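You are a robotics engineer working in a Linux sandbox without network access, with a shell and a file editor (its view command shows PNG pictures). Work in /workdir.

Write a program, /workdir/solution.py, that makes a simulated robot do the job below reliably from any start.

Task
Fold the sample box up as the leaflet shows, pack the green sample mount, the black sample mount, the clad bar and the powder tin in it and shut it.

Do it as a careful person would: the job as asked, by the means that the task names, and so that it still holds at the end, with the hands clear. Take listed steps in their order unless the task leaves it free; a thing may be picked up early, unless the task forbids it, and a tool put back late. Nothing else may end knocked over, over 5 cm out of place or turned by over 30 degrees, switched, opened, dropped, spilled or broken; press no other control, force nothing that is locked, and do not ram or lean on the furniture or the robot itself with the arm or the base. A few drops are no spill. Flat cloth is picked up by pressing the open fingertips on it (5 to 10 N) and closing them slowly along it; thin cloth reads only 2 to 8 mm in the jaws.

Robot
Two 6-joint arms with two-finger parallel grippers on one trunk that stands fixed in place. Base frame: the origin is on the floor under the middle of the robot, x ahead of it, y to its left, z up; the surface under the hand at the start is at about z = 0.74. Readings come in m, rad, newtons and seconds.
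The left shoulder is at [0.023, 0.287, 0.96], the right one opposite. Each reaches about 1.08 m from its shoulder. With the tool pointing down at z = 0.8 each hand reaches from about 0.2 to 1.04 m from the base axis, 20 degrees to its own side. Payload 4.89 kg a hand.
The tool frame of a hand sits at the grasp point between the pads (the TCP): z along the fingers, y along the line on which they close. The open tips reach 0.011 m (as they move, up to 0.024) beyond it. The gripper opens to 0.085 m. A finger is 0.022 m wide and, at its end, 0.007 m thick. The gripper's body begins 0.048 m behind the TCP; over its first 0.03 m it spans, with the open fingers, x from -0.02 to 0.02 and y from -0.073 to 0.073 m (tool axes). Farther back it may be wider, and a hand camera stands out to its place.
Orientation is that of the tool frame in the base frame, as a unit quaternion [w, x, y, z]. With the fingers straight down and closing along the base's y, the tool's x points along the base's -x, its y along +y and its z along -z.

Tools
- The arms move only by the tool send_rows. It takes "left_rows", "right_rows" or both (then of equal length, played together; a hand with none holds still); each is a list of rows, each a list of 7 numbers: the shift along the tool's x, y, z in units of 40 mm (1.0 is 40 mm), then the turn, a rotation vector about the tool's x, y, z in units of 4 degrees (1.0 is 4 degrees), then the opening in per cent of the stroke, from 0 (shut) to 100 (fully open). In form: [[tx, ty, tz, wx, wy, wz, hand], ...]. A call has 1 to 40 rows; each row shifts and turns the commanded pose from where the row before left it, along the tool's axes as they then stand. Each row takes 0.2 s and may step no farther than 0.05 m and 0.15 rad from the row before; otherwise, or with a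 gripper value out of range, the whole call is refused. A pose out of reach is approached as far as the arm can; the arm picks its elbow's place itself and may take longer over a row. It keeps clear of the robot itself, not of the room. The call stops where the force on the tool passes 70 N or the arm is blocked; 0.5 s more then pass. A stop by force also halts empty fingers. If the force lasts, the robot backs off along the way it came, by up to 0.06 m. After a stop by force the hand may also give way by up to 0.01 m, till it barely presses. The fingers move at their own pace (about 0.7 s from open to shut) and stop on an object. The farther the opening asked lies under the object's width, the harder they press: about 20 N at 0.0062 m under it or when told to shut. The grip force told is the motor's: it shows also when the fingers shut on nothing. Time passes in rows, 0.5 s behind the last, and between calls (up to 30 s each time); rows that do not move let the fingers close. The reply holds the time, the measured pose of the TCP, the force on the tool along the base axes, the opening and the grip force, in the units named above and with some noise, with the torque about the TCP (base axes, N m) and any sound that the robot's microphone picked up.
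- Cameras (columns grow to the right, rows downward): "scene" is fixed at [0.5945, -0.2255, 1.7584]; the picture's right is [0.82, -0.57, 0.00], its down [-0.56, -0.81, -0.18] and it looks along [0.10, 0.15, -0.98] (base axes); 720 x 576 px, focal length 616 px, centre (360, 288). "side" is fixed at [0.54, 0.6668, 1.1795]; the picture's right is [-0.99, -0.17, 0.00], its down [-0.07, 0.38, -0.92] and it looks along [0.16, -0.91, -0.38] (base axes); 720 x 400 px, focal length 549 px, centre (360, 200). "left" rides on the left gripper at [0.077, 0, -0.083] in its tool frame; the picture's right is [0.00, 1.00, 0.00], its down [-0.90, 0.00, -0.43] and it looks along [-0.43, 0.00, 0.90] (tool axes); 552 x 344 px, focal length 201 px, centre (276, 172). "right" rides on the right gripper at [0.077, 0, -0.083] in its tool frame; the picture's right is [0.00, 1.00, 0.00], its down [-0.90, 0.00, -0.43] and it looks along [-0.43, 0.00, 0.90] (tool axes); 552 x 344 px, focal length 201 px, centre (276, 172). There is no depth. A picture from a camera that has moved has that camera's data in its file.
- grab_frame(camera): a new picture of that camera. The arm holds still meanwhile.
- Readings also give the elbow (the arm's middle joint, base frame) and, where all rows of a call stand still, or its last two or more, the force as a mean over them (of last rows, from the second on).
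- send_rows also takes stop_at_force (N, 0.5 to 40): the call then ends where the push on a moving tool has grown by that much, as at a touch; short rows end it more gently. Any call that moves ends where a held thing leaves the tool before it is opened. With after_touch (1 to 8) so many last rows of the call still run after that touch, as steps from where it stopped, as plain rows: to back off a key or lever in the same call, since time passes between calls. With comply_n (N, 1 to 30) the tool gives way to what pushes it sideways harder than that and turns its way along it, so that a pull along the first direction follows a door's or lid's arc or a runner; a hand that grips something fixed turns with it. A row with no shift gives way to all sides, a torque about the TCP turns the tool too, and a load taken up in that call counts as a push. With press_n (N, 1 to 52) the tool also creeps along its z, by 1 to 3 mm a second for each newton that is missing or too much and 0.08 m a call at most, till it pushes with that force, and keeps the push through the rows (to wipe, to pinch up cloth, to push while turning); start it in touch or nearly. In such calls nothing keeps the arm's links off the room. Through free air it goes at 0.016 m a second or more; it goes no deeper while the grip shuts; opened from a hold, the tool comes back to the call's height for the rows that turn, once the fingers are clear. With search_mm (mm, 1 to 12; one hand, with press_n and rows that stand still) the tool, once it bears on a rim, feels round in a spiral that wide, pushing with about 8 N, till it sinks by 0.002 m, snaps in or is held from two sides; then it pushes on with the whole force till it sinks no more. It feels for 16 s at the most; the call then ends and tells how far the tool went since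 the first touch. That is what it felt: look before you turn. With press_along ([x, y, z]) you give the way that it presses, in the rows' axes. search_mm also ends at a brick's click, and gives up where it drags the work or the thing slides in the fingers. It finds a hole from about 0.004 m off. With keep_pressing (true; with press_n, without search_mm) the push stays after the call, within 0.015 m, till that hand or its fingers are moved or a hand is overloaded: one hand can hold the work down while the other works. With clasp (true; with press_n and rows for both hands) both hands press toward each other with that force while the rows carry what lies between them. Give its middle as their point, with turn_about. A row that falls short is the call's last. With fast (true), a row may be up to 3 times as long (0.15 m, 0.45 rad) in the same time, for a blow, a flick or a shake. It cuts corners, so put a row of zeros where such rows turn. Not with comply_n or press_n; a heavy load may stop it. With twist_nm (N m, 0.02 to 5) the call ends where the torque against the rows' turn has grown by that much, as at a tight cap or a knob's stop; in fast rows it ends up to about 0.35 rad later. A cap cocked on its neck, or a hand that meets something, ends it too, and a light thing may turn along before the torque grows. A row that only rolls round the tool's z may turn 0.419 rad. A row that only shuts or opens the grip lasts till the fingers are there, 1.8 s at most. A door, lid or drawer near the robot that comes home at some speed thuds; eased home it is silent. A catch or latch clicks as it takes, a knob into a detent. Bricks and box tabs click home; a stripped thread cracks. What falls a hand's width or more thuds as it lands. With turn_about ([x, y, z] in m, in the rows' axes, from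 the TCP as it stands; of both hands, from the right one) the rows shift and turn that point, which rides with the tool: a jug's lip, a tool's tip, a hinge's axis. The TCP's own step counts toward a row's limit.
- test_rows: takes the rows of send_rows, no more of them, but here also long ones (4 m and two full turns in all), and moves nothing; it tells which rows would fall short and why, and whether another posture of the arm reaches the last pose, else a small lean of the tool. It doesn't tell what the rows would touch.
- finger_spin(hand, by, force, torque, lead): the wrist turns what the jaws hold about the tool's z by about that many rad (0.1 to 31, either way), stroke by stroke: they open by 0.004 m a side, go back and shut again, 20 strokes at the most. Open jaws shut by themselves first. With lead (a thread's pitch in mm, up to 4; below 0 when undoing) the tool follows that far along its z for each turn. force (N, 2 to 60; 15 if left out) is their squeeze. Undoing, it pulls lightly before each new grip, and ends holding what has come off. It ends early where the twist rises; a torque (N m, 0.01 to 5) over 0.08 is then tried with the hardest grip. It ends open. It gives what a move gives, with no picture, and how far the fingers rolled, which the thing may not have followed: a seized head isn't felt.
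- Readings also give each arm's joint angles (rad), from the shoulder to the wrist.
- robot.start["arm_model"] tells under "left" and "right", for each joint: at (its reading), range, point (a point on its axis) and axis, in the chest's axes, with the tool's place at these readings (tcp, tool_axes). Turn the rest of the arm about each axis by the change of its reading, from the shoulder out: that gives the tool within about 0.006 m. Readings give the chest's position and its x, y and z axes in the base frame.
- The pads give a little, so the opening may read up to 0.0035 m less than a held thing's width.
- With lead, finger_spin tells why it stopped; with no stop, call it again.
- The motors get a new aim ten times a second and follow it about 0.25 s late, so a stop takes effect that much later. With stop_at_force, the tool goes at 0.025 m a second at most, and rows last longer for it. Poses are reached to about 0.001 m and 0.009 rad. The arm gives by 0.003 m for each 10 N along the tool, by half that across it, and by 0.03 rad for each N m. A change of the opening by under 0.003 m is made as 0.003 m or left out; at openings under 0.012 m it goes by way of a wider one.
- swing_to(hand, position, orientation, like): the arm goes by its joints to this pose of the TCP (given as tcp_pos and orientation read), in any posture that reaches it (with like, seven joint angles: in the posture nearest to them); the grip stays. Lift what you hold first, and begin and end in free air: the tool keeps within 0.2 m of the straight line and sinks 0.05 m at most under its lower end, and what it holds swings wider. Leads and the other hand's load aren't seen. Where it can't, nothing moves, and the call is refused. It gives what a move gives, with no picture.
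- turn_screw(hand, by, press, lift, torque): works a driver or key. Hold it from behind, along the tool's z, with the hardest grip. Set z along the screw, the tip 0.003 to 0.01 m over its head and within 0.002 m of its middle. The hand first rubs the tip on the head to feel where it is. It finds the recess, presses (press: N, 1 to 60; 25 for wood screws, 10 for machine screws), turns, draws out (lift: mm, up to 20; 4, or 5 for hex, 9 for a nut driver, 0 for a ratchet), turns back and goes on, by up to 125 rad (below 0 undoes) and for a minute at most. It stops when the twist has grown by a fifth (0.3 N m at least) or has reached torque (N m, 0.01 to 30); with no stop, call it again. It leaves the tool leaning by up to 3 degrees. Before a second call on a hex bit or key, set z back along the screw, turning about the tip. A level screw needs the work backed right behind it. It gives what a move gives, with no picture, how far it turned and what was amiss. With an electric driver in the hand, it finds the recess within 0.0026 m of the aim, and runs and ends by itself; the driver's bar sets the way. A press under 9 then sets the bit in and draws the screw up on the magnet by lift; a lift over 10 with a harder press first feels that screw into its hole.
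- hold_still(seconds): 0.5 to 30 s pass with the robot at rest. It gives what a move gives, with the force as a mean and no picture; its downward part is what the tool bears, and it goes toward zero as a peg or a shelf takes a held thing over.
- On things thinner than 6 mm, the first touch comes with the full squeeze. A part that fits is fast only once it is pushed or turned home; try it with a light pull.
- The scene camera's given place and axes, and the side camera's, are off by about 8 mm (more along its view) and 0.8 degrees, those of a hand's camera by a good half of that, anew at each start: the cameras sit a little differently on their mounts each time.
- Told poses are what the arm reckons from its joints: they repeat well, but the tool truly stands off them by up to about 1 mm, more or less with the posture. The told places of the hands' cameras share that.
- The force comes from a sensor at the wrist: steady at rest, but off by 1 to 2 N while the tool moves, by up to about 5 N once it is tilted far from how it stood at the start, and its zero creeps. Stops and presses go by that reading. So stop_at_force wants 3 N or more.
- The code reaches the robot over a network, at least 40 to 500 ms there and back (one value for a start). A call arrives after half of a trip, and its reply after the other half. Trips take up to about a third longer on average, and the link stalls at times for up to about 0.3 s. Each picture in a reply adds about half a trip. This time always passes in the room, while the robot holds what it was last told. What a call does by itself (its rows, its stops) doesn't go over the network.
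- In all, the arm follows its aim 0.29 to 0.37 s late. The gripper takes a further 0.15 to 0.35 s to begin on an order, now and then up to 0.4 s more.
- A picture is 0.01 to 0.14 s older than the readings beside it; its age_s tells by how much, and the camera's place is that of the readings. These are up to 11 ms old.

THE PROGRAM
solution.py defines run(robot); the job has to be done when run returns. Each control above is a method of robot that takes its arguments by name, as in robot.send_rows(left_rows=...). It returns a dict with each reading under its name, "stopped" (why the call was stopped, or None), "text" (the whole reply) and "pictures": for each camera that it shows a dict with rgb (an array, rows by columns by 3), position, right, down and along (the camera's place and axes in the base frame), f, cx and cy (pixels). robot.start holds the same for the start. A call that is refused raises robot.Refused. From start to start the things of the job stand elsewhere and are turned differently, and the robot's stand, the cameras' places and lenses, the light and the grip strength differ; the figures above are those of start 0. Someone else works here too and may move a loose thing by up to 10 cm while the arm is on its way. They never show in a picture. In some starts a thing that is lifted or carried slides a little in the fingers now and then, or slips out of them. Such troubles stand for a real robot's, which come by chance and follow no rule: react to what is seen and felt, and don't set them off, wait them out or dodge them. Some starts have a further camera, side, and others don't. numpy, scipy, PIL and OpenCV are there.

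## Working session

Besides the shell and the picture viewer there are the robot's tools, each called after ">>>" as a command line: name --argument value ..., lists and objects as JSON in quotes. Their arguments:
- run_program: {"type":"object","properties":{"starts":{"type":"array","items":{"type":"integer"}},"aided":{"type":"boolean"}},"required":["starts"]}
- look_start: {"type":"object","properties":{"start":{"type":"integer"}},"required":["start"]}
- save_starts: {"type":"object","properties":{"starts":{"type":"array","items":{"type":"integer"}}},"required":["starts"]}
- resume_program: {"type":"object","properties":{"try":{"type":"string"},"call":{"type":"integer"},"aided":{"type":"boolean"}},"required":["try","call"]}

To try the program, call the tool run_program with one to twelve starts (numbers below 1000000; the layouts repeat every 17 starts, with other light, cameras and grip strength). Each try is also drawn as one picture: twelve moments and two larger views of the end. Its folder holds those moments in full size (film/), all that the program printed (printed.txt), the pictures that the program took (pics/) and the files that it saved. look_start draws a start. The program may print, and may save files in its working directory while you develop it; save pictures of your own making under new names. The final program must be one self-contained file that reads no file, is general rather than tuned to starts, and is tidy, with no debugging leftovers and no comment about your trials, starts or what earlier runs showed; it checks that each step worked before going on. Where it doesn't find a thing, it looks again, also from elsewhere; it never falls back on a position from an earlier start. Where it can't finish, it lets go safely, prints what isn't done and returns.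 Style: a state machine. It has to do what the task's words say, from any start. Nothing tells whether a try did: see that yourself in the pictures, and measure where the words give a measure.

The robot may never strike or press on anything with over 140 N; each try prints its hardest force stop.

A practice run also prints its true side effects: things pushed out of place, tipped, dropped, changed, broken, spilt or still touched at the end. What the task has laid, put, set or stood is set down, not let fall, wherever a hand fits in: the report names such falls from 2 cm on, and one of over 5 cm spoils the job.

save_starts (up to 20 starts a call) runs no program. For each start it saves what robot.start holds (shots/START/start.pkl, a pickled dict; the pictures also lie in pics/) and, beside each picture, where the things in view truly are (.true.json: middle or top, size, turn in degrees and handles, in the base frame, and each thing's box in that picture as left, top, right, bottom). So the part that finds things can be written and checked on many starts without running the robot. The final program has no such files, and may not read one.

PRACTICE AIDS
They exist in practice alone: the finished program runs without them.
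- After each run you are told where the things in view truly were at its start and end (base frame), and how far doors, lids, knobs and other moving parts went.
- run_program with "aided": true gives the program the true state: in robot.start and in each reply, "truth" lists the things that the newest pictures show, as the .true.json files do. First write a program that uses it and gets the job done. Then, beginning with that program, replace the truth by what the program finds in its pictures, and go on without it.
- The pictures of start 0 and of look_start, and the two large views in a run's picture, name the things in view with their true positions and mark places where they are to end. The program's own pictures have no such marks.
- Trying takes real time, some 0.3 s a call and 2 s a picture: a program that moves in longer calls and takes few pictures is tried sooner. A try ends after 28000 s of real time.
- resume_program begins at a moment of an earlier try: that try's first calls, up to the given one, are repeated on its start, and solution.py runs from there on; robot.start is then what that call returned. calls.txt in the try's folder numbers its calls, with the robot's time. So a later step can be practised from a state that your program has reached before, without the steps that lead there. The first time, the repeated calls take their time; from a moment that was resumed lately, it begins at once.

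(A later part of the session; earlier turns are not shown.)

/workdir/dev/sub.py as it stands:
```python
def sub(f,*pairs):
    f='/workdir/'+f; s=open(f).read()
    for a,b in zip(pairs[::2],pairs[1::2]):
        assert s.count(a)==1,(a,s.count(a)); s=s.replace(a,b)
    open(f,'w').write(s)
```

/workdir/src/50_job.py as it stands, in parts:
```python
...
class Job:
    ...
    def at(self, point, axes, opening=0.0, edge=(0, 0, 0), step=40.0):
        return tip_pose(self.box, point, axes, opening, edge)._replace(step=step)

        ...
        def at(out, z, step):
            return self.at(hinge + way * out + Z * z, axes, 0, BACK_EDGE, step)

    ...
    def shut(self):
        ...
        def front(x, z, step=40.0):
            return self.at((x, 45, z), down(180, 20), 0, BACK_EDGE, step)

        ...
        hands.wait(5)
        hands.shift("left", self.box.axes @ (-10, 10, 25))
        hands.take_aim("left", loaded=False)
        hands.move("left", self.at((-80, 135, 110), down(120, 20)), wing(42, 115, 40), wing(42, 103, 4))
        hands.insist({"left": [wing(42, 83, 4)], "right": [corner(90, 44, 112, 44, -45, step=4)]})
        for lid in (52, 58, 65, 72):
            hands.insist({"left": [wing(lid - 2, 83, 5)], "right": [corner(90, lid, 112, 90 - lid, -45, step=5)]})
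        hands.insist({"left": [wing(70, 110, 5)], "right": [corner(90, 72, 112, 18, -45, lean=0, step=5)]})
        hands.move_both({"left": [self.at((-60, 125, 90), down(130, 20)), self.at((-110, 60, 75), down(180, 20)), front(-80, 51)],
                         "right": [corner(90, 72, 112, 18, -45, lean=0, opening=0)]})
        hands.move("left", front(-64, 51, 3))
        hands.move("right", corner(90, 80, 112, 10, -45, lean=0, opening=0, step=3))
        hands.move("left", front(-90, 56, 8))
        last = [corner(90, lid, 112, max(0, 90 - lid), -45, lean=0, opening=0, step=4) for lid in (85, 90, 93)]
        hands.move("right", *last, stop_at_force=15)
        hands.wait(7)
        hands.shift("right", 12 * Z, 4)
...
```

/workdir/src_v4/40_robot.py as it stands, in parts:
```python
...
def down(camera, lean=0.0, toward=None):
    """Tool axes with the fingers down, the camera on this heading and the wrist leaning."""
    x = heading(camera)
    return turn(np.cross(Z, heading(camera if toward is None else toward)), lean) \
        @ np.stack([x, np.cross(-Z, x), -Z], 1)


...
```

```bash
cd /workdir && diff src_v4/50_job.py src/50_job.py; cat dev/hook.py; cat dev/lg.sh; cat dev/build.py; ls runs/048_start25
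```

```text
7,8c7,8
< HOLD_LID = {"left": Hold("left", 150, 40, 90, 15, 135, 48), "right": Hold("right", 150, -35, -90, 12, -90, 48)}
< HOLD_FRONT = Hold("left", -30, 35, 135, 20, 150, 30)
---
> HOLD_FRONT = {hand: Hold(hand, -32, 40 * s, 135 * s, 22, 140 * s, 30) for hand, s in SIDE.items()}
> HOLD_LID = Hold("left", 150, 40, 90, 15, 135, 48)
11c11
< Crease = namedtuple("Crease", "hand hold hinge length camera edge bend rest least")
---
> Crease = namedtuple("Crease", "hand hold length bend rest least")
13,17c13,26
<     "right side": Crease("right", HOLD_FLOOR["left"], (0, -91.5), 39.5, -90, BACK_EDGE, 152, 90, 72),
<     "left side": Crease("left", HOLD_FLOOR["right"], (0, 91.5), 39.5, 90, BACK_EDGE, 152, 90, 72),
<     "right wing": Crease("right", HOLD_LID["left"], (195, -87), 31.3, -90, BACK_EDGE, 118, 66, 45),
<     "left wing": Crease("left", HOLD_LID["right"], (195, 87), 31.3, 90, BACK_EDGE, 118, 66, 45),
<     "flap": Crease("right", HOLD_LID["left"], (258.5, -40), 31.8, 180, CAMERA_EDGE, 160, 95, 78),
---
>     "right side": Crease("right", HOLD_FLOOR["left"], 39.5, 152, 90, 72),
>     "left side": Crease("left", HOLD_FLOOR["right"], 39.5, 152, 90, 72),
>     "right wing": Crease("right", HOLD_LID, 31.3, 70, 39, 27),
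> }
> 
> # A panel of the lid is pinched at a point, by fingers that come from a heading on the flat blank.
> # It is then led through stages: the angles of the back wall, the lid and the panel, and a wait.
> Bend = namedtuple("Bend", "hand panel point come stages")
> BENDS = {
>     "back wall": Bend("right", "right wing", (160, -102), -58, [
>         (93, 0, 66, 7), (52, 0, 66, 0), (50, 46, 66, 5), (52, 27, 42, 0)]),
>     "right wing": Bend("right", "right wing", (221, -105), -30, [(52, 25, 124, 7), (52, 25, 66, 0)]),
>     "left wing": Bend("left", "left wing", (221, 105), 30, [(52, 25, 124, 7), (52, 25, 66, 0)]),
>     "flap": Bend("right", "flap", (273, -15), -18, [(42, -6, 124, 7), (47, 5, 68, 0)]),
99,103c108,113
<             for name in ("right wing", "flap", "left wing"):
<                 if not creased(name):
<                     return ("crease", name)
<             return ("raise_back",)
<         return None
---
>             return ("bend", "back wall") if creased("right wing") else ("crease", "right wing")
>         slope = self.folds["back wall"] + self.folds["lid"]
>         for name in ("right wing", "left wing", "flap"):
>             if self.folds[name] < 50:
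>                 return ("bend", name if slope > 64 else "back wall")
>         return ("bend", "flap") if slope > 62 and not self.done & set(ITEMS) else None
356c366
<         hinge, axes, grip, before = vec(*crease.hinge, 0), down(crease.camera), length - 7, self.folds[name]
---
>         hinge, axes, grip, before = PANELS[name].hinge * (1, 1, 0), down(bearing(way)), length - 7, self.folds[name]
359c369
<             return self.at(hinge + way * out + Z * z, axes, 0, crease.edge, step)
---
>             return self.at(hinge + way * out + Z * z, axes, 0, BACK_EDGE, step)
376c386
<             hinge += way * self.feel_edge(hand, crease.edge, way, hinge + way * length)
---
>             hinge += way * self.feel_edge(hand, BACK_EDGE, way, hinge + way * length)
379,380c389,391
<         hands.move(hand, at(grip + 2, 0.3, 3), *arc((10, 20, 30, 45, 60, 75, 90), grip, 3))
<         if hands.tip(hand)[2] < grip - 5:
---
>         bend = min(crease.bend + 8 * (self.visits["crease", name] - 1) * (before > crease.rest / 2), 172)
>         hands.move(hand, at(grip + 2, 0.3, 3), *arc((10, 20, 30, *np.linspace(45, min(bend, 90), 4)), grip, 3))
>         if hands.tip(hand)[2] < grip - 7:
382,384c393
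<         bend = min(crease.bend + 8 * (self.visits["crease", name] - 1) * (before > 40), 172)
<         if bend < 135:
<             hands.move(hand, *arc(np.linspace(90, bend, 4), grip, 3))
---
>         if bend < 110:
386c395
<             hands.move(hand, *arc([95], grip, 8), at(length, grip, 8), at(length, 60, 20))
---
>             hands.move(hand, at(length + 2, grip, 8), at(length + 2, 60, 20))
503,524c512,543
<     def raise_back(self):
<         """Lifts the lid by its right wing until the back wall stands, and creases it there."""
<         hands = self.hands
< 
<         def at(angle, opening=0.0, inward=20.5, step=8.0):
<             x, z = on_lid(angle, 0, 65, inward)
<             return self.at((x, -94 if opening else -88, z), down(180, 30 - 0.85 * angle, 0), opening, (0, 0, -10), step)
< 
<         self.hold(HOLD_FRONT)
<         start = self.folds["back wall"]
<         self.hover("right", at(start, 38, 90, 40))
<         self.expect({"back wall": 50.0})
<         hands.move("right", at(start, 38, 50, 20), at(start, 38, step=10), at(start))
<         hands.grip("right", 0)
<         if not 1.2 < hands.opening("right") < 6:
<             raise Trouble("the wing is not between the fingers")
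<         if hands.move("right", *[at(angle) for angle in np.linspace(start, 93, 9)]):
<             raise Trouble("the wing slipped from the fingers")
<         hands.wait(7)
<         hands.insist({"right": [at(angle) for angle in (85, 75, 65, 50)]})
<         hands.insist({"right": [at(50, 38)] * 4})
<         hands.move("right", at(50, 38, 80, 15))
---
>     def bend(self, name):
>         """Pinches a panel of the lid and leads the back wall, the lid and that panel through their stages."""
>         hands, (hand, panel, point, come, stages) = self.hands, BENDS[name]
>         hinges = ("back wall", "lid", panel)
> 
>         def at(angles, opening=0.0, off=0.0, step=8.0):
>             axes, shift = panel_frames(self.box, {**self.folds, **dict(zip(hinges, angles))})[panel]
>             along, across = -heading(come), -SIDE[hand] * Z
>             tool = axes @ np.stack([np.cross(across, along), across, along], 1)
>             tcp = vec(*point, CARD / 2) - along * (off + tip_length(opening))
>             return Pose(shift + axes @ tcp, tool, opening, step)
> 
>         def found():
>             back, lid, angle = (self.folds[hinge] for hinge in hinges)
>             return vec(back, lid, max(angle, stages[0][2]) if name == "back wall" else angle)
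> 
>         self.hold(HOLD_FRONT[OTHER[hand]])
>         self.hover(hand, at(found(), 42, 65, 40))
>         angles = found()
>         self.expect(dict(zip(hinges, stages[-1])))
>         hands.move(hand, at(angles, 42, 40, 20), at(angles, 42, 7), at(angles, 20, 2), at(angles))
>         hands.grip(hand, 0)
>         if not 1.2 < hands.opening(hand) < 6:
>             raise Trouble(f"the {panel} is not between the fingers")
>         for *stage, seconds in stages:
>             if hands.move(hand, *map(at, np.linspace(angles, stage, 9)[1:])):
>                 raise Trouble(f"the {panel} slipped from the fingers")
>             if seconds:
>                 hands.wait(seconds)
>             angles = stage
>         hands.insist({hand: [at(angles, 36, 3)] * 4})
>         hands.insist({hand: [at(angles, 36, 55, 12)]})


# ================= development hook (not part of the final program)
import pickle, time, traceback, base64
np.set_printoptions(precision=1, suppress=True, linewidth=200)
LOG = open("log.txt", "w"); SHOTS = open("shots.pkl", "wb")
def log(*a): print(*a, file=LOG, flush=True)
def short(n): return "".join(w[0] for w in n.replace("sample box ", "").replace("lid wing","wing").split()) if n not in ("flap", "sample box flap") else "fl"
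class Spy:
    def __init__(s, r): s.r, s.start, s.Refused, s.n, s.job, s.T, s.seen = r, r.start, r.Refused, CALL0, None, {}, {}
    def __getattr__(s, name):
        def call(**k):
            rep = getattr(s.r, name)(**k); s.n += 1; J = s.job
            for t in rep.get("truth") or []: s.T[t["name"]] = t
            if name == "grab_frame":
                pickle.dump(dict(n=s.n, camera=k["camera"], balls=np.vstack([J.hands.balls(h) for h in HANDS]), truth=dict(s.T), box=J.box and tuple(J.box), folds=dict(J.folds), errors=J.errors), SHOTS); SHOTS.flush()
                return rep
            J.hands.reply = rep; box = J.box or TABLE; msg = f"#{s.n} {rep['clock']:.0f}s " + ("wait" if name == "hold_still" else "".join(o[0] for o in k if "rows" not in o))
            for h in HANDS:
                f = box.axes.T @ J.hands.force(h)
                if h + "_rows" in k or name == "hold_still":
                    msg += f" |{h[0]} {box.from_table(J.hands.tip(h))} e{box.axes.T @ (J.hands.measured(h).point - J.hands.aim[h].point)} F{f.round().astype(int)} o{J.hands.opening(h):.1f}".replace("  ", " ").replace("[ ", "[")
                elif np.abs(f).max() > 4: msg += f" |{h[0]} F{f.round().astype(int)}"
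            extra = [l[:70] for l in rep["text"].split("\n") if not l.startswith(("left_", "right_", "chest", "clock", "left joints", "right joints"))]
            log(msg, *extra, s.changes()); return rep
        return call
    def folds(s): return {short(n): round(t["now"]) for n, t in s.T.items() if "now" in t and n.startswith("sample box")}
    def changes(s):
        now = s.folds(); new = {k: v for k, v in now.items() if abs(s.seen.get(k, 0) - v) > 1}; s.seen.update(new)
        return " ".join(f"{k}:{v}" for k, v in new.items())
    def miss(s, place):
        t = s.T.get("sample box")
        return "" if not t else f"miss {place.origin[:2] - np.array(t['centre'][:2]) * 1000} {(place.yaw - t['yaw']) % 180 - 90:.1f}"
class Stop(BaseException): pass
class DevJob(Job):
    def next_state(s):
        st = Job.next_state(s); spy = s.hands.robot
        log(f"== after #{spy.n} next {st} box {np.array(s.box) if s.box else None} cpu {time.process_time():.0f} true {' '.join(f'{k}:{v}' for k, v in spy.folds().items() if v)}")
        d = {k: v for k, v in s.__dict__.items() if k != "hands"}; d["aim"] = s.hands.aim; d["start"] = {k: spy.start[k] for k in ("arm_model", "chest position")}; d["T"] = spy.T
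        pickle.dump(plain(d), open(f"state_{spy.n}.pkl", "wb"))
        if st and STOP and " ".join(st).startswith(STOP): raise Stop
        return st
    def measure(s, views, place):
        unsure = list(s.guesses[0]); f = Job.measure(s, views, place); spy = s.hands.robot; T = spy.folds()
        log(f"   look#{spy.n} match {f.match:.2f} doubt {f.doubt:.2f} moved {f.place.origin[:2] - place.origin[:2]} {f.place.yaw - place.yaw:.1f}", spy.miss(f.place), *[f"{short(n)} {f.folds[n]:.0f}/{T.get(short(n))}" for n in unsure])
        if CHEAT and "sample box" in spy.T:
            folds = {n: spy.T.get("sample box " + n.replace("wing", "lid wing"), spy.T.get("sample box " + n, {})).get("now", f.folds[n]) for n in PANELS}
            t = spy.T["sample box"]; true = Place(t["centre"][0] * 1000, t["centre"][1] * 1000, wrap(t["yaw"] + 90))
            g = fit_box(views, true, folds, (), (4, 2.5)); log(f"      cheat match {g.match:.2f} doubt {g.doubt:.2f}", spy.miss(g.place))
            return Fit(g.place if np.linalg.norm(g.place.origin - true.origin) < 2.2 and abs(wrap(g.place.yaw - true.yaw)) < 1 else true, folds, 1, 0)
        return f
    def map_table(s, view, *a):
        Job.map_table(s, view, *a); T = s.hands.robot.T
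        log(f"   items#{s.hands.robot.n} {view.camera}", *[f"{n[:5]} {np.array(p)}" + (f" miss {np.linalg.norm(p.origin[:2] - np.array(T[n]['centre'][:2]) * 1000):.1f}" if n in T else "") for n, p in s.items.items()])
    def carry(s, name, grasp, way, *a):
        log("   carry", name, tuple(grasp), np.array(way[-1])); return Job.carry(s, name, grasp, way, *a)
    def survey(s):
        Job.survey(s); log("   table", np.array(s.table), s.hands.robot.miss(s.box), {k: v.round(1).tolist() for k, v in s.errors.items()})
KINDS = {c.__name__: c for c in (Place, Table, Hold, Pose)}
def plain(v):
    if type(v).__name__ in KINDS: return ("NT", type(v).__name__, [plain(x) for x in v])
    if isinstance(v, Area): return ("AREA", np.packbits(v.distances == 0))
    if type(v) is dict: return {k: plain(x) for k, x in v.items()}
    if type(v) is tuple: return ("T", [plain(x) for x in v])
    return v
def rich(v):
    if type(v) is dict: return {k: rich(x) for k, x in v.items()}
    if type(v) is tuple:
        if v[0] == "NT": return KINDS[v[1]](*map(rich, v[2]))
        if v[0] == "AREA": return Area(np.unpackbits(v[1])[:Area.GRID[..., 0].size].reshape(Area.GRID.shape[:2]))
        return tuple(map(rich, v[1]))
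    return v
_print = print
def print(*a, **k):
    if "file" not in k: log("!!", *a)
    _print(*a, **k)
def run(robot):
    spy = Spy(robot)
    if STATE:
        import zlib
        d = rich(pickle.loads(zlib.decompress(base64.b64decode(STATE)))); spy.start = {**d.pop("start"), **robot.hold_still(seconds=0.5)}; spy.T = d.pop("T"); spy.n += 1
    job = spy.job = DevJob(spy)
    if STATE:
        job.hands.aim = d.pop("aim"); job.__dict__.update(d)
    try: job.run()
    except Stop: pass
    except Exception: log(traceback.format_exc()); raise
#!/bin/bash
# lg.sh run startpattern endpattern
awk -v a="$2" -v b="$3" 'f&&/^== /&&$0~b{print; exit} /^== /&&$0~a{f=1} f{print}' runs/$1/log.txt | sed 's/stopped in row//; s/([a-z]* hand): the held thing left the tool.*comma[n ]*/LOSS /; s/([a-z]* hand): the force on the tool changed by as much/TOUCH/; s/^\(== .\{80\}\).*/\1/' | cut -c1-170
# build.py [final] | [stop=STATE] [from=runs/xxx:CALL]
import sys,glob,base64,zlib,pickle,re
A=dict(a.split('=',1) if '=' in a else (a,1) for a in sys.argv[1:])
s=''.join(open(f).read().rstrip('\n')+'\n\n' for f in sorted(glob.glob('/workdir/src/*.py'))).rstrip('\n')+'\n'
if 'final' not in A:
    st='';c0=0;first={}
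    if 'from' in A:
        r,c0=A['from'].split(':'); st=base64.b64encode(zlib.compress(open(f'/workdir/runs/{r}/state_{c0}.pkl','rb').read())).decode()
        m=pickle.load(open('/workdir/shots/0/start.pkl','rb'))
    s+=f"\nSTOP={A.get('stop','')!r}\nCALL0={c0}\nSTATE={st!r}\nCHEAT={'cheat' in A}\n"+open('/workdir/dev/hook.py').read()
open('/workdir/solution.py','w').write(s); compile(s,'solution.py','exec')
calls.txt
film
film.png
log.txt
pics
printed.txt
shots.pkl
solution.py
state_198.pkl
state_226.pkl
state_254.pkl
state_280.pkl
state_304.pkl
state_329.pkl
```

View /workdir/runs/048_start25/film.png

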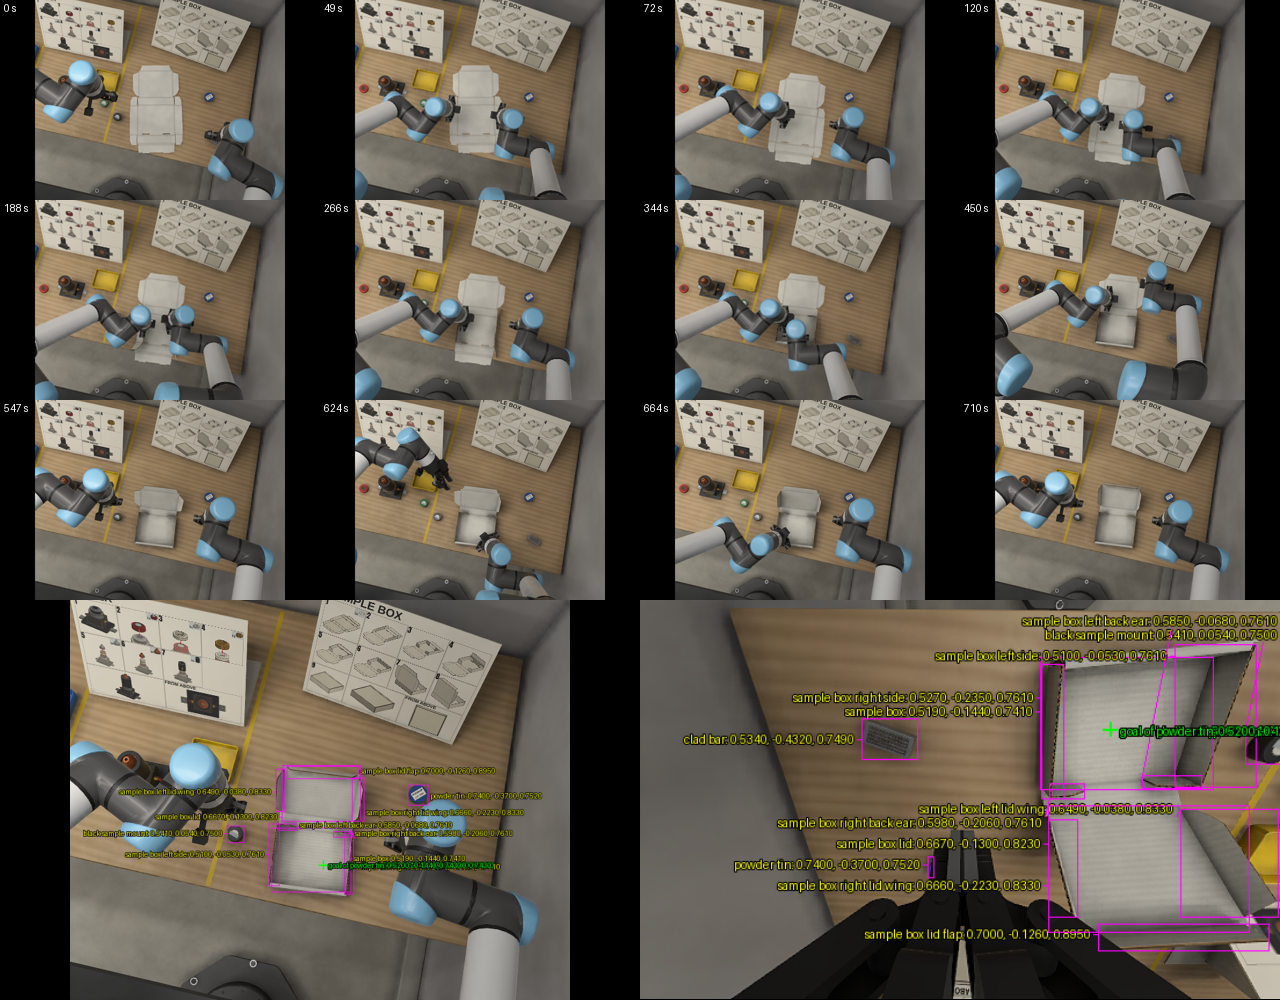

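```bash
cd /workdir && cat src/45_plans.py; cat dev/t15.py; ls dev
```

```text
# ---------------------------------------------------------------- planning

PIVOT = vec(30, 0, 0)
WORK_SPACE = np.array([(-200, -165, 0), (325, -165, 0), (325, 165, 0), (-200, 165, 0)], float)
CARRY_HEIGHT = 49.0
Grasp = namedtuple("Grasp", "hand width camera lean")


def stations(table):
    """Where the box is worked on: with its front over the table's edge, and with its lid in reach."""
    x, y = np.clip(600, table.front + 100, table.front + 125), min(-150, table.line - 170)
    return Place(x, y, 5), Place(min(x, 600), y, 5)


def between(start, end, count):
    """Places that take the blank from one place to another, turning it about its pivot."""
    a, b = start.to_table(PIVOT), end.to_table(PIVOT)
    return [about_pivot(a + t * (b - a), start.yaw + t * wrap(end.yaw - start.yaw))
            for t in np.arange(1, count + 1) / count]


def about_pivot(point, yaw):
    return Place(*(point - turn(Z, yaw) @ PIVOT)[:2], wrap(yaw))


def strokes(start, goal):
    """The places between strokes. A wide turn is made on the spot, with the lid going round the right."""
    twist = (goal.yaw - start.yaw + 150) % 360 - 150
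    if abs(twist) <= 45:
        return [goal]
    spot, count = goal.to_table(PIVOT) - 25 * Y, int(np.ceil(abs(twist) / 55))
    there = int(np.linalg.norm(start.to_table(PIVOT) - spot) < 50)
    return [about_pivot(spot, start.yaw + twist * k / count) for k in range(there, count)] + [goal]


def drag_grips(start, goal, table, arms):
    """Where and how each hand presses on the flat blank to drag it.

    A large panel rubs on the table far from the finger and is hard to turn, so the ears come first.
    """
    halfway = between(start, goal, 2)[0].yaw
    axes = {hand: down(90 * s - halfway, 15, 145 * s - halfway) for hand, s in SIDE.items()}
    ears = np.array([(95 * e, 111 * s, 0) for e in (1, -1) for s in (1, -1)], float)
    paths = np.array([place.to_table(ears) for place in [start] + between(start, goal, 4)])
    ears = [ears[k] for k in np.argsort(paths[..., 1].mean(0)) if paths[:, k, 0].min() > table.front + 45]
    if len(ears) > 1:
        grips = {"left": (ears[-1], axes["left"]), "right": (ears[0], axes["right"])}
        angles = [arms[hand].solve(tip_pose(place, *grips[hand])) for hand in HANDS for place in (start, goal)]
        if all(a is not None and a[2] > 0.7 for a in angles):
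            return grips
    return {hand: (PIVOT + heading(90 * s - halfway) * 105, axes[hand]) for hand, s in SIDE.items()}


def room_needed(box, folds, goals, works):
    """The part of the table that the blank sweeps on its way and that the fingers need round it."""
    places = [box]
    for goal in goals:
        places += between(places[-1], goal, 12)
    return Area.within([outline for place in places for outline in folded_outlines(place, folds)]
                       + [place.to_table(WORK_SPACE) for place in works])


def carried(pose, start, end):
    """The pose, moved along with something that goes from one place to another."""
    return pose._replace(point=end.to_table(start.from_table(pose.point)),
                         axes=end.axes @ start.axes.T @ pose.axes)


def grasp_pose(grasp, place, lift=0.0, spread=0.0):
    """The hand at an item, the lowest edge of its fingertips just over the item's foot."""
    axes = down(grasp.camera, grasp.lean)
    pose = tip_pose(place, Z * (3.5 + 11 * abs(sin(grasp.lean)) + lift), axes, grasp.width)
    return pose._replace(opening=min(grasp.width + spread, STROKE))


def grasps(name, leans):
    """Ways to take an item; the camera's heading counts from the item's own."""
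    item = ITEMS[name]
    if item.length == item.width:
        ways = [(item.width, camera) for camera in range(0, 360, 15)]
    else:
        ways = [(item.width, 0), (item.width, 180), (item.length, 90), (item.length, 270)]
    return [Grasp(hand, width, camera, lean) for hand in HANDS for width, camera in ways for lean in leans]


class Surroundings:
    """What a hand has to keep clear of while it moves one item."""

    def __init__(self, arms, table, clutter, box, folds, others):
        self.arms, self.table, self.clutter = arms, table, clutter
        rims = folded_rims(box, folds)[0]
        self.points = np.vstack([rims[rims[:, 2] > 5], [(0, 0, -500)]]
                                + [item_points(name, place) for name, place in others.items()])

    def hand_room(self, pose):
        """The gripper's least distance from anything. Clutter, its height unknown, counts less higher up."""
        balls = gripper_balls(pose)
        middles, radii = balls[:, :3], balls[:, 3]
        things = np.linalg.norm(middles[:, None] - self.points, axis=2).min(1)
        clutter = self.clutter.distance(middles) + 0.6 * np.maximum(middles[:, 2] - radii - 25, 0)
        return (np.minimum(things, clutter) - radii).min()

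    def arm_fits(self, hand, pose):
        """Whether the arm reaches the pose without winding up its wrist or nearing the wall."""
        angles = self.arms[hand].solve(pose) if abs(wrap(bearing(pose.axes[:, 0]))) > 55 else None
        if angles is None:
            return False
        balls = np.vstack([self.arms[hand].balls(angles), gripper_balls(pose)])
        return (balls[:, 1] - balls[:, 3]).min() > self.table.wall + 15

    def choose(self, options, least=1.0):
        """Of (choice, hand, poses, cost), the roomiest and cheapest choice that the arm can do."""
        rooms = [min(self.hand_room(pose) for pose in poses) for _, _, poses, _ in options]
        for k in np.argsort([cost - min(room, 20) for (*_, cost), room in zip(options, rooms)]):
            choice, hand, poses, _ = options[k]
            if rooms[k] > least and all(self.arm_fits(hand, pose) for pose in poses):
                return choice
        return None


def grasp_cost(grasp, place, box):
    """Upright grasps across the narrow way, by the hand on that side, come first."""
    across = SIDE[grasp.hand] * (place.y - box.y) < -60
    return abs(grasp.lean) / 4 + grasp.width / 10 + 25 * across \
        + abs(wrap(place.yaw + grasp.camera - 180)) / 40
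import sys,pickle,json,glob,numpy as np
exec(''.join(open(f).read() for f in sorted(glob.glob('/workdir/src/*.py'))))
np.set_printoptions(precision=1,suppress=True,linewidth=200)
st0=pickle.load(open('/workdir/shots/0/start.pkl','rb')); arms={h:Arm(st0,h) for h in HANDS}
BASE={**FLAT,**LOCKED,**{n:90. for n in PANELS if 'side' in n or 'ear' in n}}
def surface(box,folds,skip=()):
    out={}
    for n,(a,s) in panel_frames(box,folds).items():
        o=PANELS[n].outline; g=table_grid(4,1.5,(o[:,0].min(),o[:,0].max()+1),(o[:,1].min(),o[:,1].max()+1)).reshape(-1,3)
        if n not in skip: out[n]=np.vstack([g[inside(o,g)],o])@a.T+s
    return out
def on_panel(box,folds,name,point,come,sense,opening=0,off=0):
    axes,shift=panel_frames(box,folds)[name]; z=-heading(come); y=sense*Z
    tool=axes@np.stack([np.cross(y,z),y,z],1)
    return Pose(shift+axes@(vec(*point,1.5)-z*off)-tool[:,2]*tip_length(opening),tool,opening)
def solve(h,p,prev):
    A=arms[h]; angles=A.zero if prev is None else prev
    for _ in range(60):
        point,axes,points,ways=A.chain(angles)
        miss=np.r_[p.point-point,300*Rotation.from_matrix(p.axes@axes.T).as_rotvec()]
        if np.abs(miss).max()<0.5: return angles
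        sl=np.vstack([np.cross(ways,point-points).T,300*ways.T]); ch=sl.T@np.linalg.solve(sl@sl.T+10*np.eye(6),miss)
        angles=np.clip(angles+ch/max(1,np.abs(ch).max()/0.3),A.limits[:,0]+0.1,A.limits[:,1]-0.1)
def check(box,hand,hold,name,point,come,sense,seq):
    hp=tip_pose(box,(hold.x,hold.y,3),down(hold.camera,hold.lean,hold.toward)); ob=np.vstack([arms[hold.hand].balls(arms[hold.hand].solve(hp)),gripper_balls(hp)]); a=None
    for f,o,off in seq:
        folds={**BASE,**f}; p=on_panel(box,folds,name,point,come,sense,o,off); a=solve(hand,p,a)
        if a is None: print('  ',f,'UNREACHABLE'); continue
        A=arms[hand].balls(a); G=gripper_balls(p); B=np.vstack([A,G]); S=surface(box,folds,[name])
        d={n:(np.linalg.norm(B[:,None,:3]-P,axis=2).min(1)-B[:,3]).min() for n,P in S.items()}; n=min(d,key=d.get)
        oh=min((np.linalg.norm(ob[:,None,:3]-P,axis=2).min(1)-ob[:,3]).min() for k,P in surface(box,folds,['floor']).items())
        print('  ',list(f.values()),'j',a.round(2).tolist(),'armz %.0f gz %.0f'%((A[:,2]-A[:,3]).min(),(G[:,2]-G[:,3]).min()),'y %.0f..%.0f'%((B[:,1]-B[:,3]).min(),(B[:,1]+B[:,3]).max()),'xmax %.0f'%(B[:,0]+B[:,3]).max(),'other %.0f'%(np.linalg.norm(B[:,None,:3]-ob[:,:3],axis=2)-B[:,3,None]-ob[:,3]).min(),n,'%.0f'%d[n],'holdcard %.0f'%oh,'cam %.0f'%bearing(p.axes[:,0]))
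HR=Hold("right",-30,-35,-135,20,-150,30)
if __name__=='__main__':
  print(arms['right'].limits.round(1).tolist())
  for box in (Place(515,-150,5),Place(612,-185,5)):
    print(box,'raise'); F=lambda b,l,**k:{'back wall':b,'lid':l,**{n.replace('_',' '):v for n,v in k.items()}}
    check(box,'right',HOLD_FRONT,'right wing',(160,-101),-65,1,[(F(b,l,right_wing=50),0,0) for b,l in ((0,0),(30,0),(60,0),(93,0),(93,35),(50,20))])
    print('rw'); check(box,'right',HOLD_FRONT,'right wing',(222,-105),-20,1,[(F(50,20,right_wing=w),o,off) for w,o,off in ((33,40,50),(33,0,0),(80,0,0),(125,0,0))])
    print('lw'); check(box,'left',HR,'left wing',(222,105),20,-1,[(F(50,20,left_wing=w),o,off) for w,o,off in ((0,40,50),(0,0,0),(60,0,0),(125,0,0))])
    for sn in (1,-1):
      print('flap',sn); check(box,'right',HOLD_FRONT,'flap',(272,-15),-15,sn,[(F(b,l,flap=w,right_wing=66),o,off) for b,l,w,o,off in ((50,20,0,40,40),(50,20,0,0,0),(45,10,60,0,0),(40,0,120,0,0))])
base0.py
build.py
dry.py
final_v1.py
hook.py
kin.py
lg.sh
lib.py
mk.sh
mont.py
rect.py
sub.py
t1.py
t10.py
t11.py
t12.py
t13.py
t14.py
t15.py
t2.py
t3.py
t4.py
t5.py
t6.py
t7.py
t8.py
t9.py
util.py
v.py
```

```bash
cd /workdir && cat dev/sub.py && python3 - <<'E'
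exec(open('dev/sub.py').read())
sub('src/50_job.py','self.at((-110, 60, 75), down(180, 20)), front(-80, 51)]','self.at((-120, 60, 75), down(180, 20)), front(-95, 51)]')
E
python3 dev/build.py from=048_start25:329; dev/lg.sh 047_start41 "shut" "zzz" | head -5; ls runs/047_start41 runs/045_start25 | head -60
```

```text
def sub(f,*pairs):
    f='/workdir/'+f; s=open(f).read()
    for a,b in zip(pairs[::2],pairs[1::2]):
        assert s.count(a)==1,(a,s.count(a)); s=s.replace(a,b)
    open(f,'w').write(s)
runs/045_start25:
calls.txt
film
film.png
log.txt
pics
printed.txt
shots.pkl
solution.py
state_0.pkl
state_109.pkl
state_13.pkl
state_138.pkl
state_153.pkl
state_197.pkl
state_226.pkl
state_247.pkl
state_276.pkl
state_29.pkl
state_301.pkl
state_314.pkl
state_326.pkl
state_341.pkl
state_353.pkl
state_365.pkl
state_395.pkl
state_59.pkl
state_90.pkl

runs/047_start41:
calls.txt
film
film.png
pics
printed.txt
solution.pyawk: fatal: cannot open file `runs/047_start41/log.txt' for reading: No such file or directory
```

>>> resume_program --try "048_start25" --call 329 --aided true

```text
start 25: the program ran to its end; ended at 962 s after 97 calls; force stops 0; side effects: none; picture: runs/049_start25/film.png
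truly, at the start (base frame, m): sample box middle [0.57, -0.135, 0.741], turned -77.0 degrees; green sample mount middle [0.594, 0.137, 0.75], turned -100.0 degrees; sample box inside top [0.572, -0.134, 0.743], turned -77.0 degrees; black sample mount middle [0.541, 0.054, 0.75], turned -107.0 degrees; clad bar middle [0.534, -0.432, 0.749], turned -110.0 degrees; powder tin middle [0.74, -0.37, 0.752], turned -47.0 degrees; sample box right front ear middle [0.501, -0.265, 0.741], turned to 0.0 degrees (shut 90.0, open 0.0); outer cone middle [0.63, 0.315, 0.876], turned -90.0 degrees; sample box right side middle [0.596, -0.243, 0.741], turned to 0.0 degrees (shut 90.0, open 0.0); union nut middle [0.63, 0.315, 0.839], turned -90.0 degrees; sample box left side middle [0.545, -0.027, 0.741], turned to 0.0 degrees (shut 90.0, open 0.0); sample box left back ear middle [0.638, -0.005, 0.741], turned to 0.0 degrees (shut 90.0, open 0.0); scrap tray middle [0.71, 0.16, 0.752], turned -90.0 degrees; sample box wall top middle [0.454, -0.162, 0.741], turned to 0.0 degrees (shut 90.0, open 0.0); sample box inner wall middle [0.432, -0.167, 0.741], turned to 0.0 degrees (shut 90.0, open 0.0); sample box left front ear middle [0.45, -0.049, 0.741], turned to 0.0 degrees (shut 90.0, open 0.0)
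truly, at the end (base frame, m): sample box middle [0.523, -0.151, 0.741], turned -95.0 degrees; green sample mount middle [0.501, -0.115, 0.753], turned -105.0 degrees; black sample mount middle [0.555, -0.121, 0.753], turned -112.0 degrees; powder tin middle [0.498, -0.182, 0.755], turned -51.0 degrees; sample box lid flap middle [0.455, -0.145, 0.83], turned to 21.4 degrees (shut 90.0, open 0.0); sample box right lid wing middle [0.521, -0.239, 0.792], turned to 86.5 degrees (shut 90.0, open 0.0); sample box right side middle [0.515, -0.243, 0.761], turned to 89.1 degrees (shut 90.0, open 0.0); outer cone middle [0.63, 0.315, 0.876], turned -90.0 degrees; sample box wall top middle [0.45, -0.145, 0.78], turned to 91.2 degrees (shut 90.0, open 0.0); union nut middle [0.63, 0.315, 0.839], turned -90.0 degrees; sample box front wall middle [0.447, -0.144, 0.761], turned to 89.2 degrees (shut 90.0, open 0.0); sample box inner wall middle [0.454, -0.145, 0.761], turned to 87.8 degrees (shut 90.0, open 0.0); sample box lid middle [0.537, -0.153, 0.805], turned to 75.5 degrees (shut 90.0, open 0.0); burnt lens middle [0.6, 0.455, 0.748], turned -90.0 degrees; sample box left front ear middle [0.456, -0.077, 0.761], turned to 89.5 degrees (shut 90.0, open 0.0); sample box left lid wing middle [0.537, -0.064, 0.792], turned to 86.4 degrees (shut 90.0, open 0.0)
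truly, parts that move: sample box right front ear turns from 90 (shut) to 0 (open) degrees: 0 at the start, 0 to 89.5 on the way, 89.5 at the end; sample box right side turns from 90 (shut) to 0 (open) degrees: 0 at the start, 0 to 89.4 on the way, 89.1 at the end; sample box left side turns from 90 (shut) to 0 (open) degrees: 0 at the start, 0 to 89.3 on the way, 89.1 at the end; sample box left back ear turns from 90 (shut) to 0 (open) degrees: 0 at the start, 0 to 90.2 on the way, 89 at the end; sample box wall top turns from 90 (shut) to 0 (open) degrees: 0 at the start, 0 to 91.5 on the way, 91.2 at the end; sample box inner wall turns from 90 (shut) to 0 (open) degrees: 0 at the start, 0 to 87.8 on the way, 87.8 at the end; sample box left front ear turns from 90 (shut) to 0 (open) degrees: 0 at the start, 0 to 89.5 on the way, 89.5 at the end; sample box back wall turns from 90 (shut) to 0 (open) degrees: 0.5 at the start, -0.3 to 90.6 on the way, 84.1 at the end
The box is folded, packed and shut.
```

```bash
cd /workdir && dev/lg.sh 049_start25 "shut" "zzz"; grep -n "!!" runs/049_start25/log.txt; grep "^==" runs/049_start25/log.txt | cut -c1-200
```

```text
== after #393 next ('shut',) box [ 518.2 -144.6    5.6] cpu 11 true rfe:90 iw:88 wt
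#394 862s  |l [-135.3 559.6 237.5] e[-0.8 -0.7 1.7] F[1 1 0] o0.0 |r [-229. -193.7 234.2] e[-1.  0.3 -1.6] F[0 1 0] o0.0 
   look#395 match 0.82 doubt 0.20 moved [0. 0.] -0.0 miss [-0.8 -0.6] 0.6 bw 38/35
   items#395 scene green [ 491.  -113.1    5.6] miss 2.3 powde [ 499.  -179.1    5.6] miss 0.1 clad  [ 553.4 -175.3   95.6] miss 2.4 black [ 544.8 -107.8    5.6] miss 0.8
#396 866s  |l [49.5 198.6 211.1] e[0.3 -0.4 0.6] F[0 1 0] o0.0 |r [ 9.1 -199.4 210.7] e[-1.6 -0.6 0.2] F[0 0 -1] o0.0 
   look#399 match 0.78 doubt 0.11 moved [ 0.3 -0. ] -0.0 miss [-0.5 -0.6] 0.5 bw 38/35
#400 872s  |l [-81.4 44.7 50. ] e[0.1 -0.3 1.8] F[2 1 0] o0.0 |r [249.4 -90.4 161.2] e[-0.7 -0.5 1.2] F[0 -1 1] o43.7 
#401 874s pkp |l [-82.2 44.9 38.6] e[-0.9 -0.1 -9.7] F[1 4 12] o0.0 
#402 876s  |l F[ 0  4 12] |r [224.1 -72.7 81.6] e[-0.9 0.3 2. ] F[0 0 0] o43.7 
#403 884s  |l F[ 1  3 11] |r [-4.7 -83.5 111.8] e[-0.1 0.4 0.7] F[2 -1 0] o43.9 l:43
#404 890s wait |l [-82.2 44.8 38.6] e[-0.6 0.6 4.4] F[1 3 12] o0.0 |r [-4.8 -83.6 111.7] e[-0.2 0.4 0.6] F[1 -1 0] o43.9 
#405 891s  |l [-92.2 55.  58.3] e[-0.4 0.8 -0.8] F[2 1 -1] o0.0 
#406 895s  |l [-16.7 112.3 105.3] e[0.7 -0.7 0.2] F[-2 0 0] o0.0 bw:91
#407 897s  |l [-17.  93.6 105.7] e[0.4 0.5 0.7] F[-1 5 0] o0.0 |r [-4.9 -64.4 111.5] e[-0.3 -0.4 0.4] F[0 -5 -1] o44.4 lw:108 rw:99
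#408 899s  |l [-25.2 93.3 92.4] e[0.4 0.3 0.9] F[-1 3 1] o0.0 |r [-17.3 -63.6 102.1] e[0.1 0.5 0. ] F[1 -3 0] o44.9 l:49 rw:101
#409 900s  |l [-30.3 93.5 81.4] e[0.4 0.5 0.7] F[-1 4 1] o0.0 |r [-23.7 -63.7 92.7] e[-0.3 0.3 0.8] F[1 -3 1] o44.4 l:55
#410 902s  |l [-34.7 93.1 67.8] e[0.1 0.1 0.5] F[-1 4 0] o0.0 |r [-29.1 -63.5 79.9] e[-0.2 0.6 0.6] F[0 -3 3] o44.9 l:63
#411 903s  |l [-37.7 93.5 54. ] e[-0.2 0.5 0.4] F[-1 3 0] o0.0 |r [-33.4 -64.1 66.7] e[-0.6 0.1 0.6] F[1 -3 1] o44.9 l:70 lw:106
#412 905s  |l [-36.8 119.7 53.8] e[0.6 -0.2 0.2] F[0 0 0] o0.0 |r [-29.8 -66.3 76.7] e[-0.3 0.6 0.2] F[1 -1 0] o43.7 lw:86 rw:87
#413 909s  |l [-104.8  44.9  48. ] e[0.6 -0.1 0.8] F[2 1 0] o0.0 |r [-30. -43.8 76. ] e[-0.6 1.1 -0.5] F[1 -1 1] o0.0 
#414 912s  |l [-75.5 45.2 45.6] e[-1.  0.2 -1.6] F[-1 2 0] o0.0 |r F[ 4 -2  3] lf:81
#415 914s  |r [-33.9 -44.3 61.6] e[-0.5 0.7 0.2] F[0 0 1] o0.0 l:79 lf:69
#416 915s  |l [-100.9  45.2  52.2] e[-0.5 0.3 0. ] F[3 0 0] o0.0 
#417 918s s |r [-36.6 -43.6 44.3] e[5.3 1.4 8.1] F[-3 0 5] o0.0  9 (right hand): the force on the tool changed by as muc l:88 lf:3
#418 926s wait |l [-100.9  45.3  52.2] e[-0.5 0.4 0. ] F[3 1 0] o0.0 |r [-35.6 -43.8 44.3] e[0.4 -0.2 2. ] F[-1 0 5] o0.0 
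#419 927s  |r [-34.7 -43.4 54.1] e[1.3 0.2 -0.2] F[0 0 -1] o0.0 bw:87 lf:21
#420 930s  |l [48.6 198.9 89.6] e[-0.8 -0.1 -0.4] F[0 0 0] o0.0 |r [11.9 -199.5  89.5] e[1.3 -0.6 -0.5] F[1 0 -1] o0.0 bw:85 l:78
   look#423 match 0.21 doubt 0.25 moved [-0.7 -0.9] -3.7 miss [-5.2  5.5] 6.9 bw 85/84 l 72/76 fl 65/None lw 65/86 rw 71/86
   look#423 match 0.68 doubt 0.08 moved [-3.8  0.3] -0.1 miss [ 0.  -0.5] -0.3 bw 84/84 l 99/76 fl 60/None lw 90/86 rw 90/86
== after #423 next None box [ 523.  -151.5   -5.3] cpu 38 true rfe:90 iw:88 wt:91 f
#424 956s  |l [5.2 210.8 89.6] e[-0. -0. -0.1] F[0 0 0] o0.0 l:76
#425 957s  |r [43.9 -187.4  89.5] e[0.1 -0.1 -0.4] F[1 0 -1] o0.0 
#426 961s  |l [-240.8 531.7 235.7] e[2.  0.4 -0.1] F[0 0 0] o0.0 |r [-193.5 -226.5 234.1] e[-0.6 0.8 -1.7] F[1 0 0] o0.0 
!! The box is folded, packed and shut.
108:!! The box is folded, packed and shut.
== after #330 next ('pack', 'green sample mount') box [ 518.4 -144.5    5.5] cpu 1 true rfe:90 iw:88 wt:91 fw:89 rs:89 lfe:90 bw:35 rbe:90 ls:89 lbe:90 l:20 lw:66 rw:66 lf:65
== after #343 next ('pack', 'black sample mount') box [ 518.2 -144.6    5.6] cpu 3 true rfe:90 iw:88 wt:91 fw:89 rs:89 lfe:90 bw:35 rbe:90 ls:89 lbe:90 l:20 lw:66 rw:66 lf:65
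== after #355 next ('pack', 'clad bar') box [ 518.1 -144.6    5.6] cpu 4 true rfe:90 iw:88 wt:91 fw:89 rs:89 lfe:90 bw:35 rbe:90 ls:89 lbe:90 l:20 lw:66 rw:66 lf:65
== after #369 next ('pack', 'clad bar') box [ 518.2 -144.6    5.6] cpu 7 true rfe:90 iw:88 wt:91 fw:89 rs:89 lfe:90 bw:35 rbe:90 ls:89 lbe:90 l:20 lw:66 rw:66 lf:65
== after #381 next ('pack', 'powder tin') box [ 518.2 -144.6    5.5] cpu 9 true rfe:90 iw:88 wt:91 fw:89 rs:89 lfe:90 bw:35 rbe:90 ls:89 lbe:90 l:20 lw:66 rw:66 lf:65
== after #393 next ('shut',) box [ 518.2 -144.6    5.6] cpu 11 true rfe:90 iw:88 wt:91 fw:89 rs:89 lfe:90 bw:35 rbe:90 ls:89 lbe:90 l:20 lw:66 rw:66 lf:65
== after #423 next None box [ 523.  -151.5   -5.3] cpu 38 true rfe:90 iw:88 wt:91 fw:89 rs:89 lfe:90 bw:84 rbe:89 ls:89 lbe:89 l:76 lw:86 rw:86 lf:21
```

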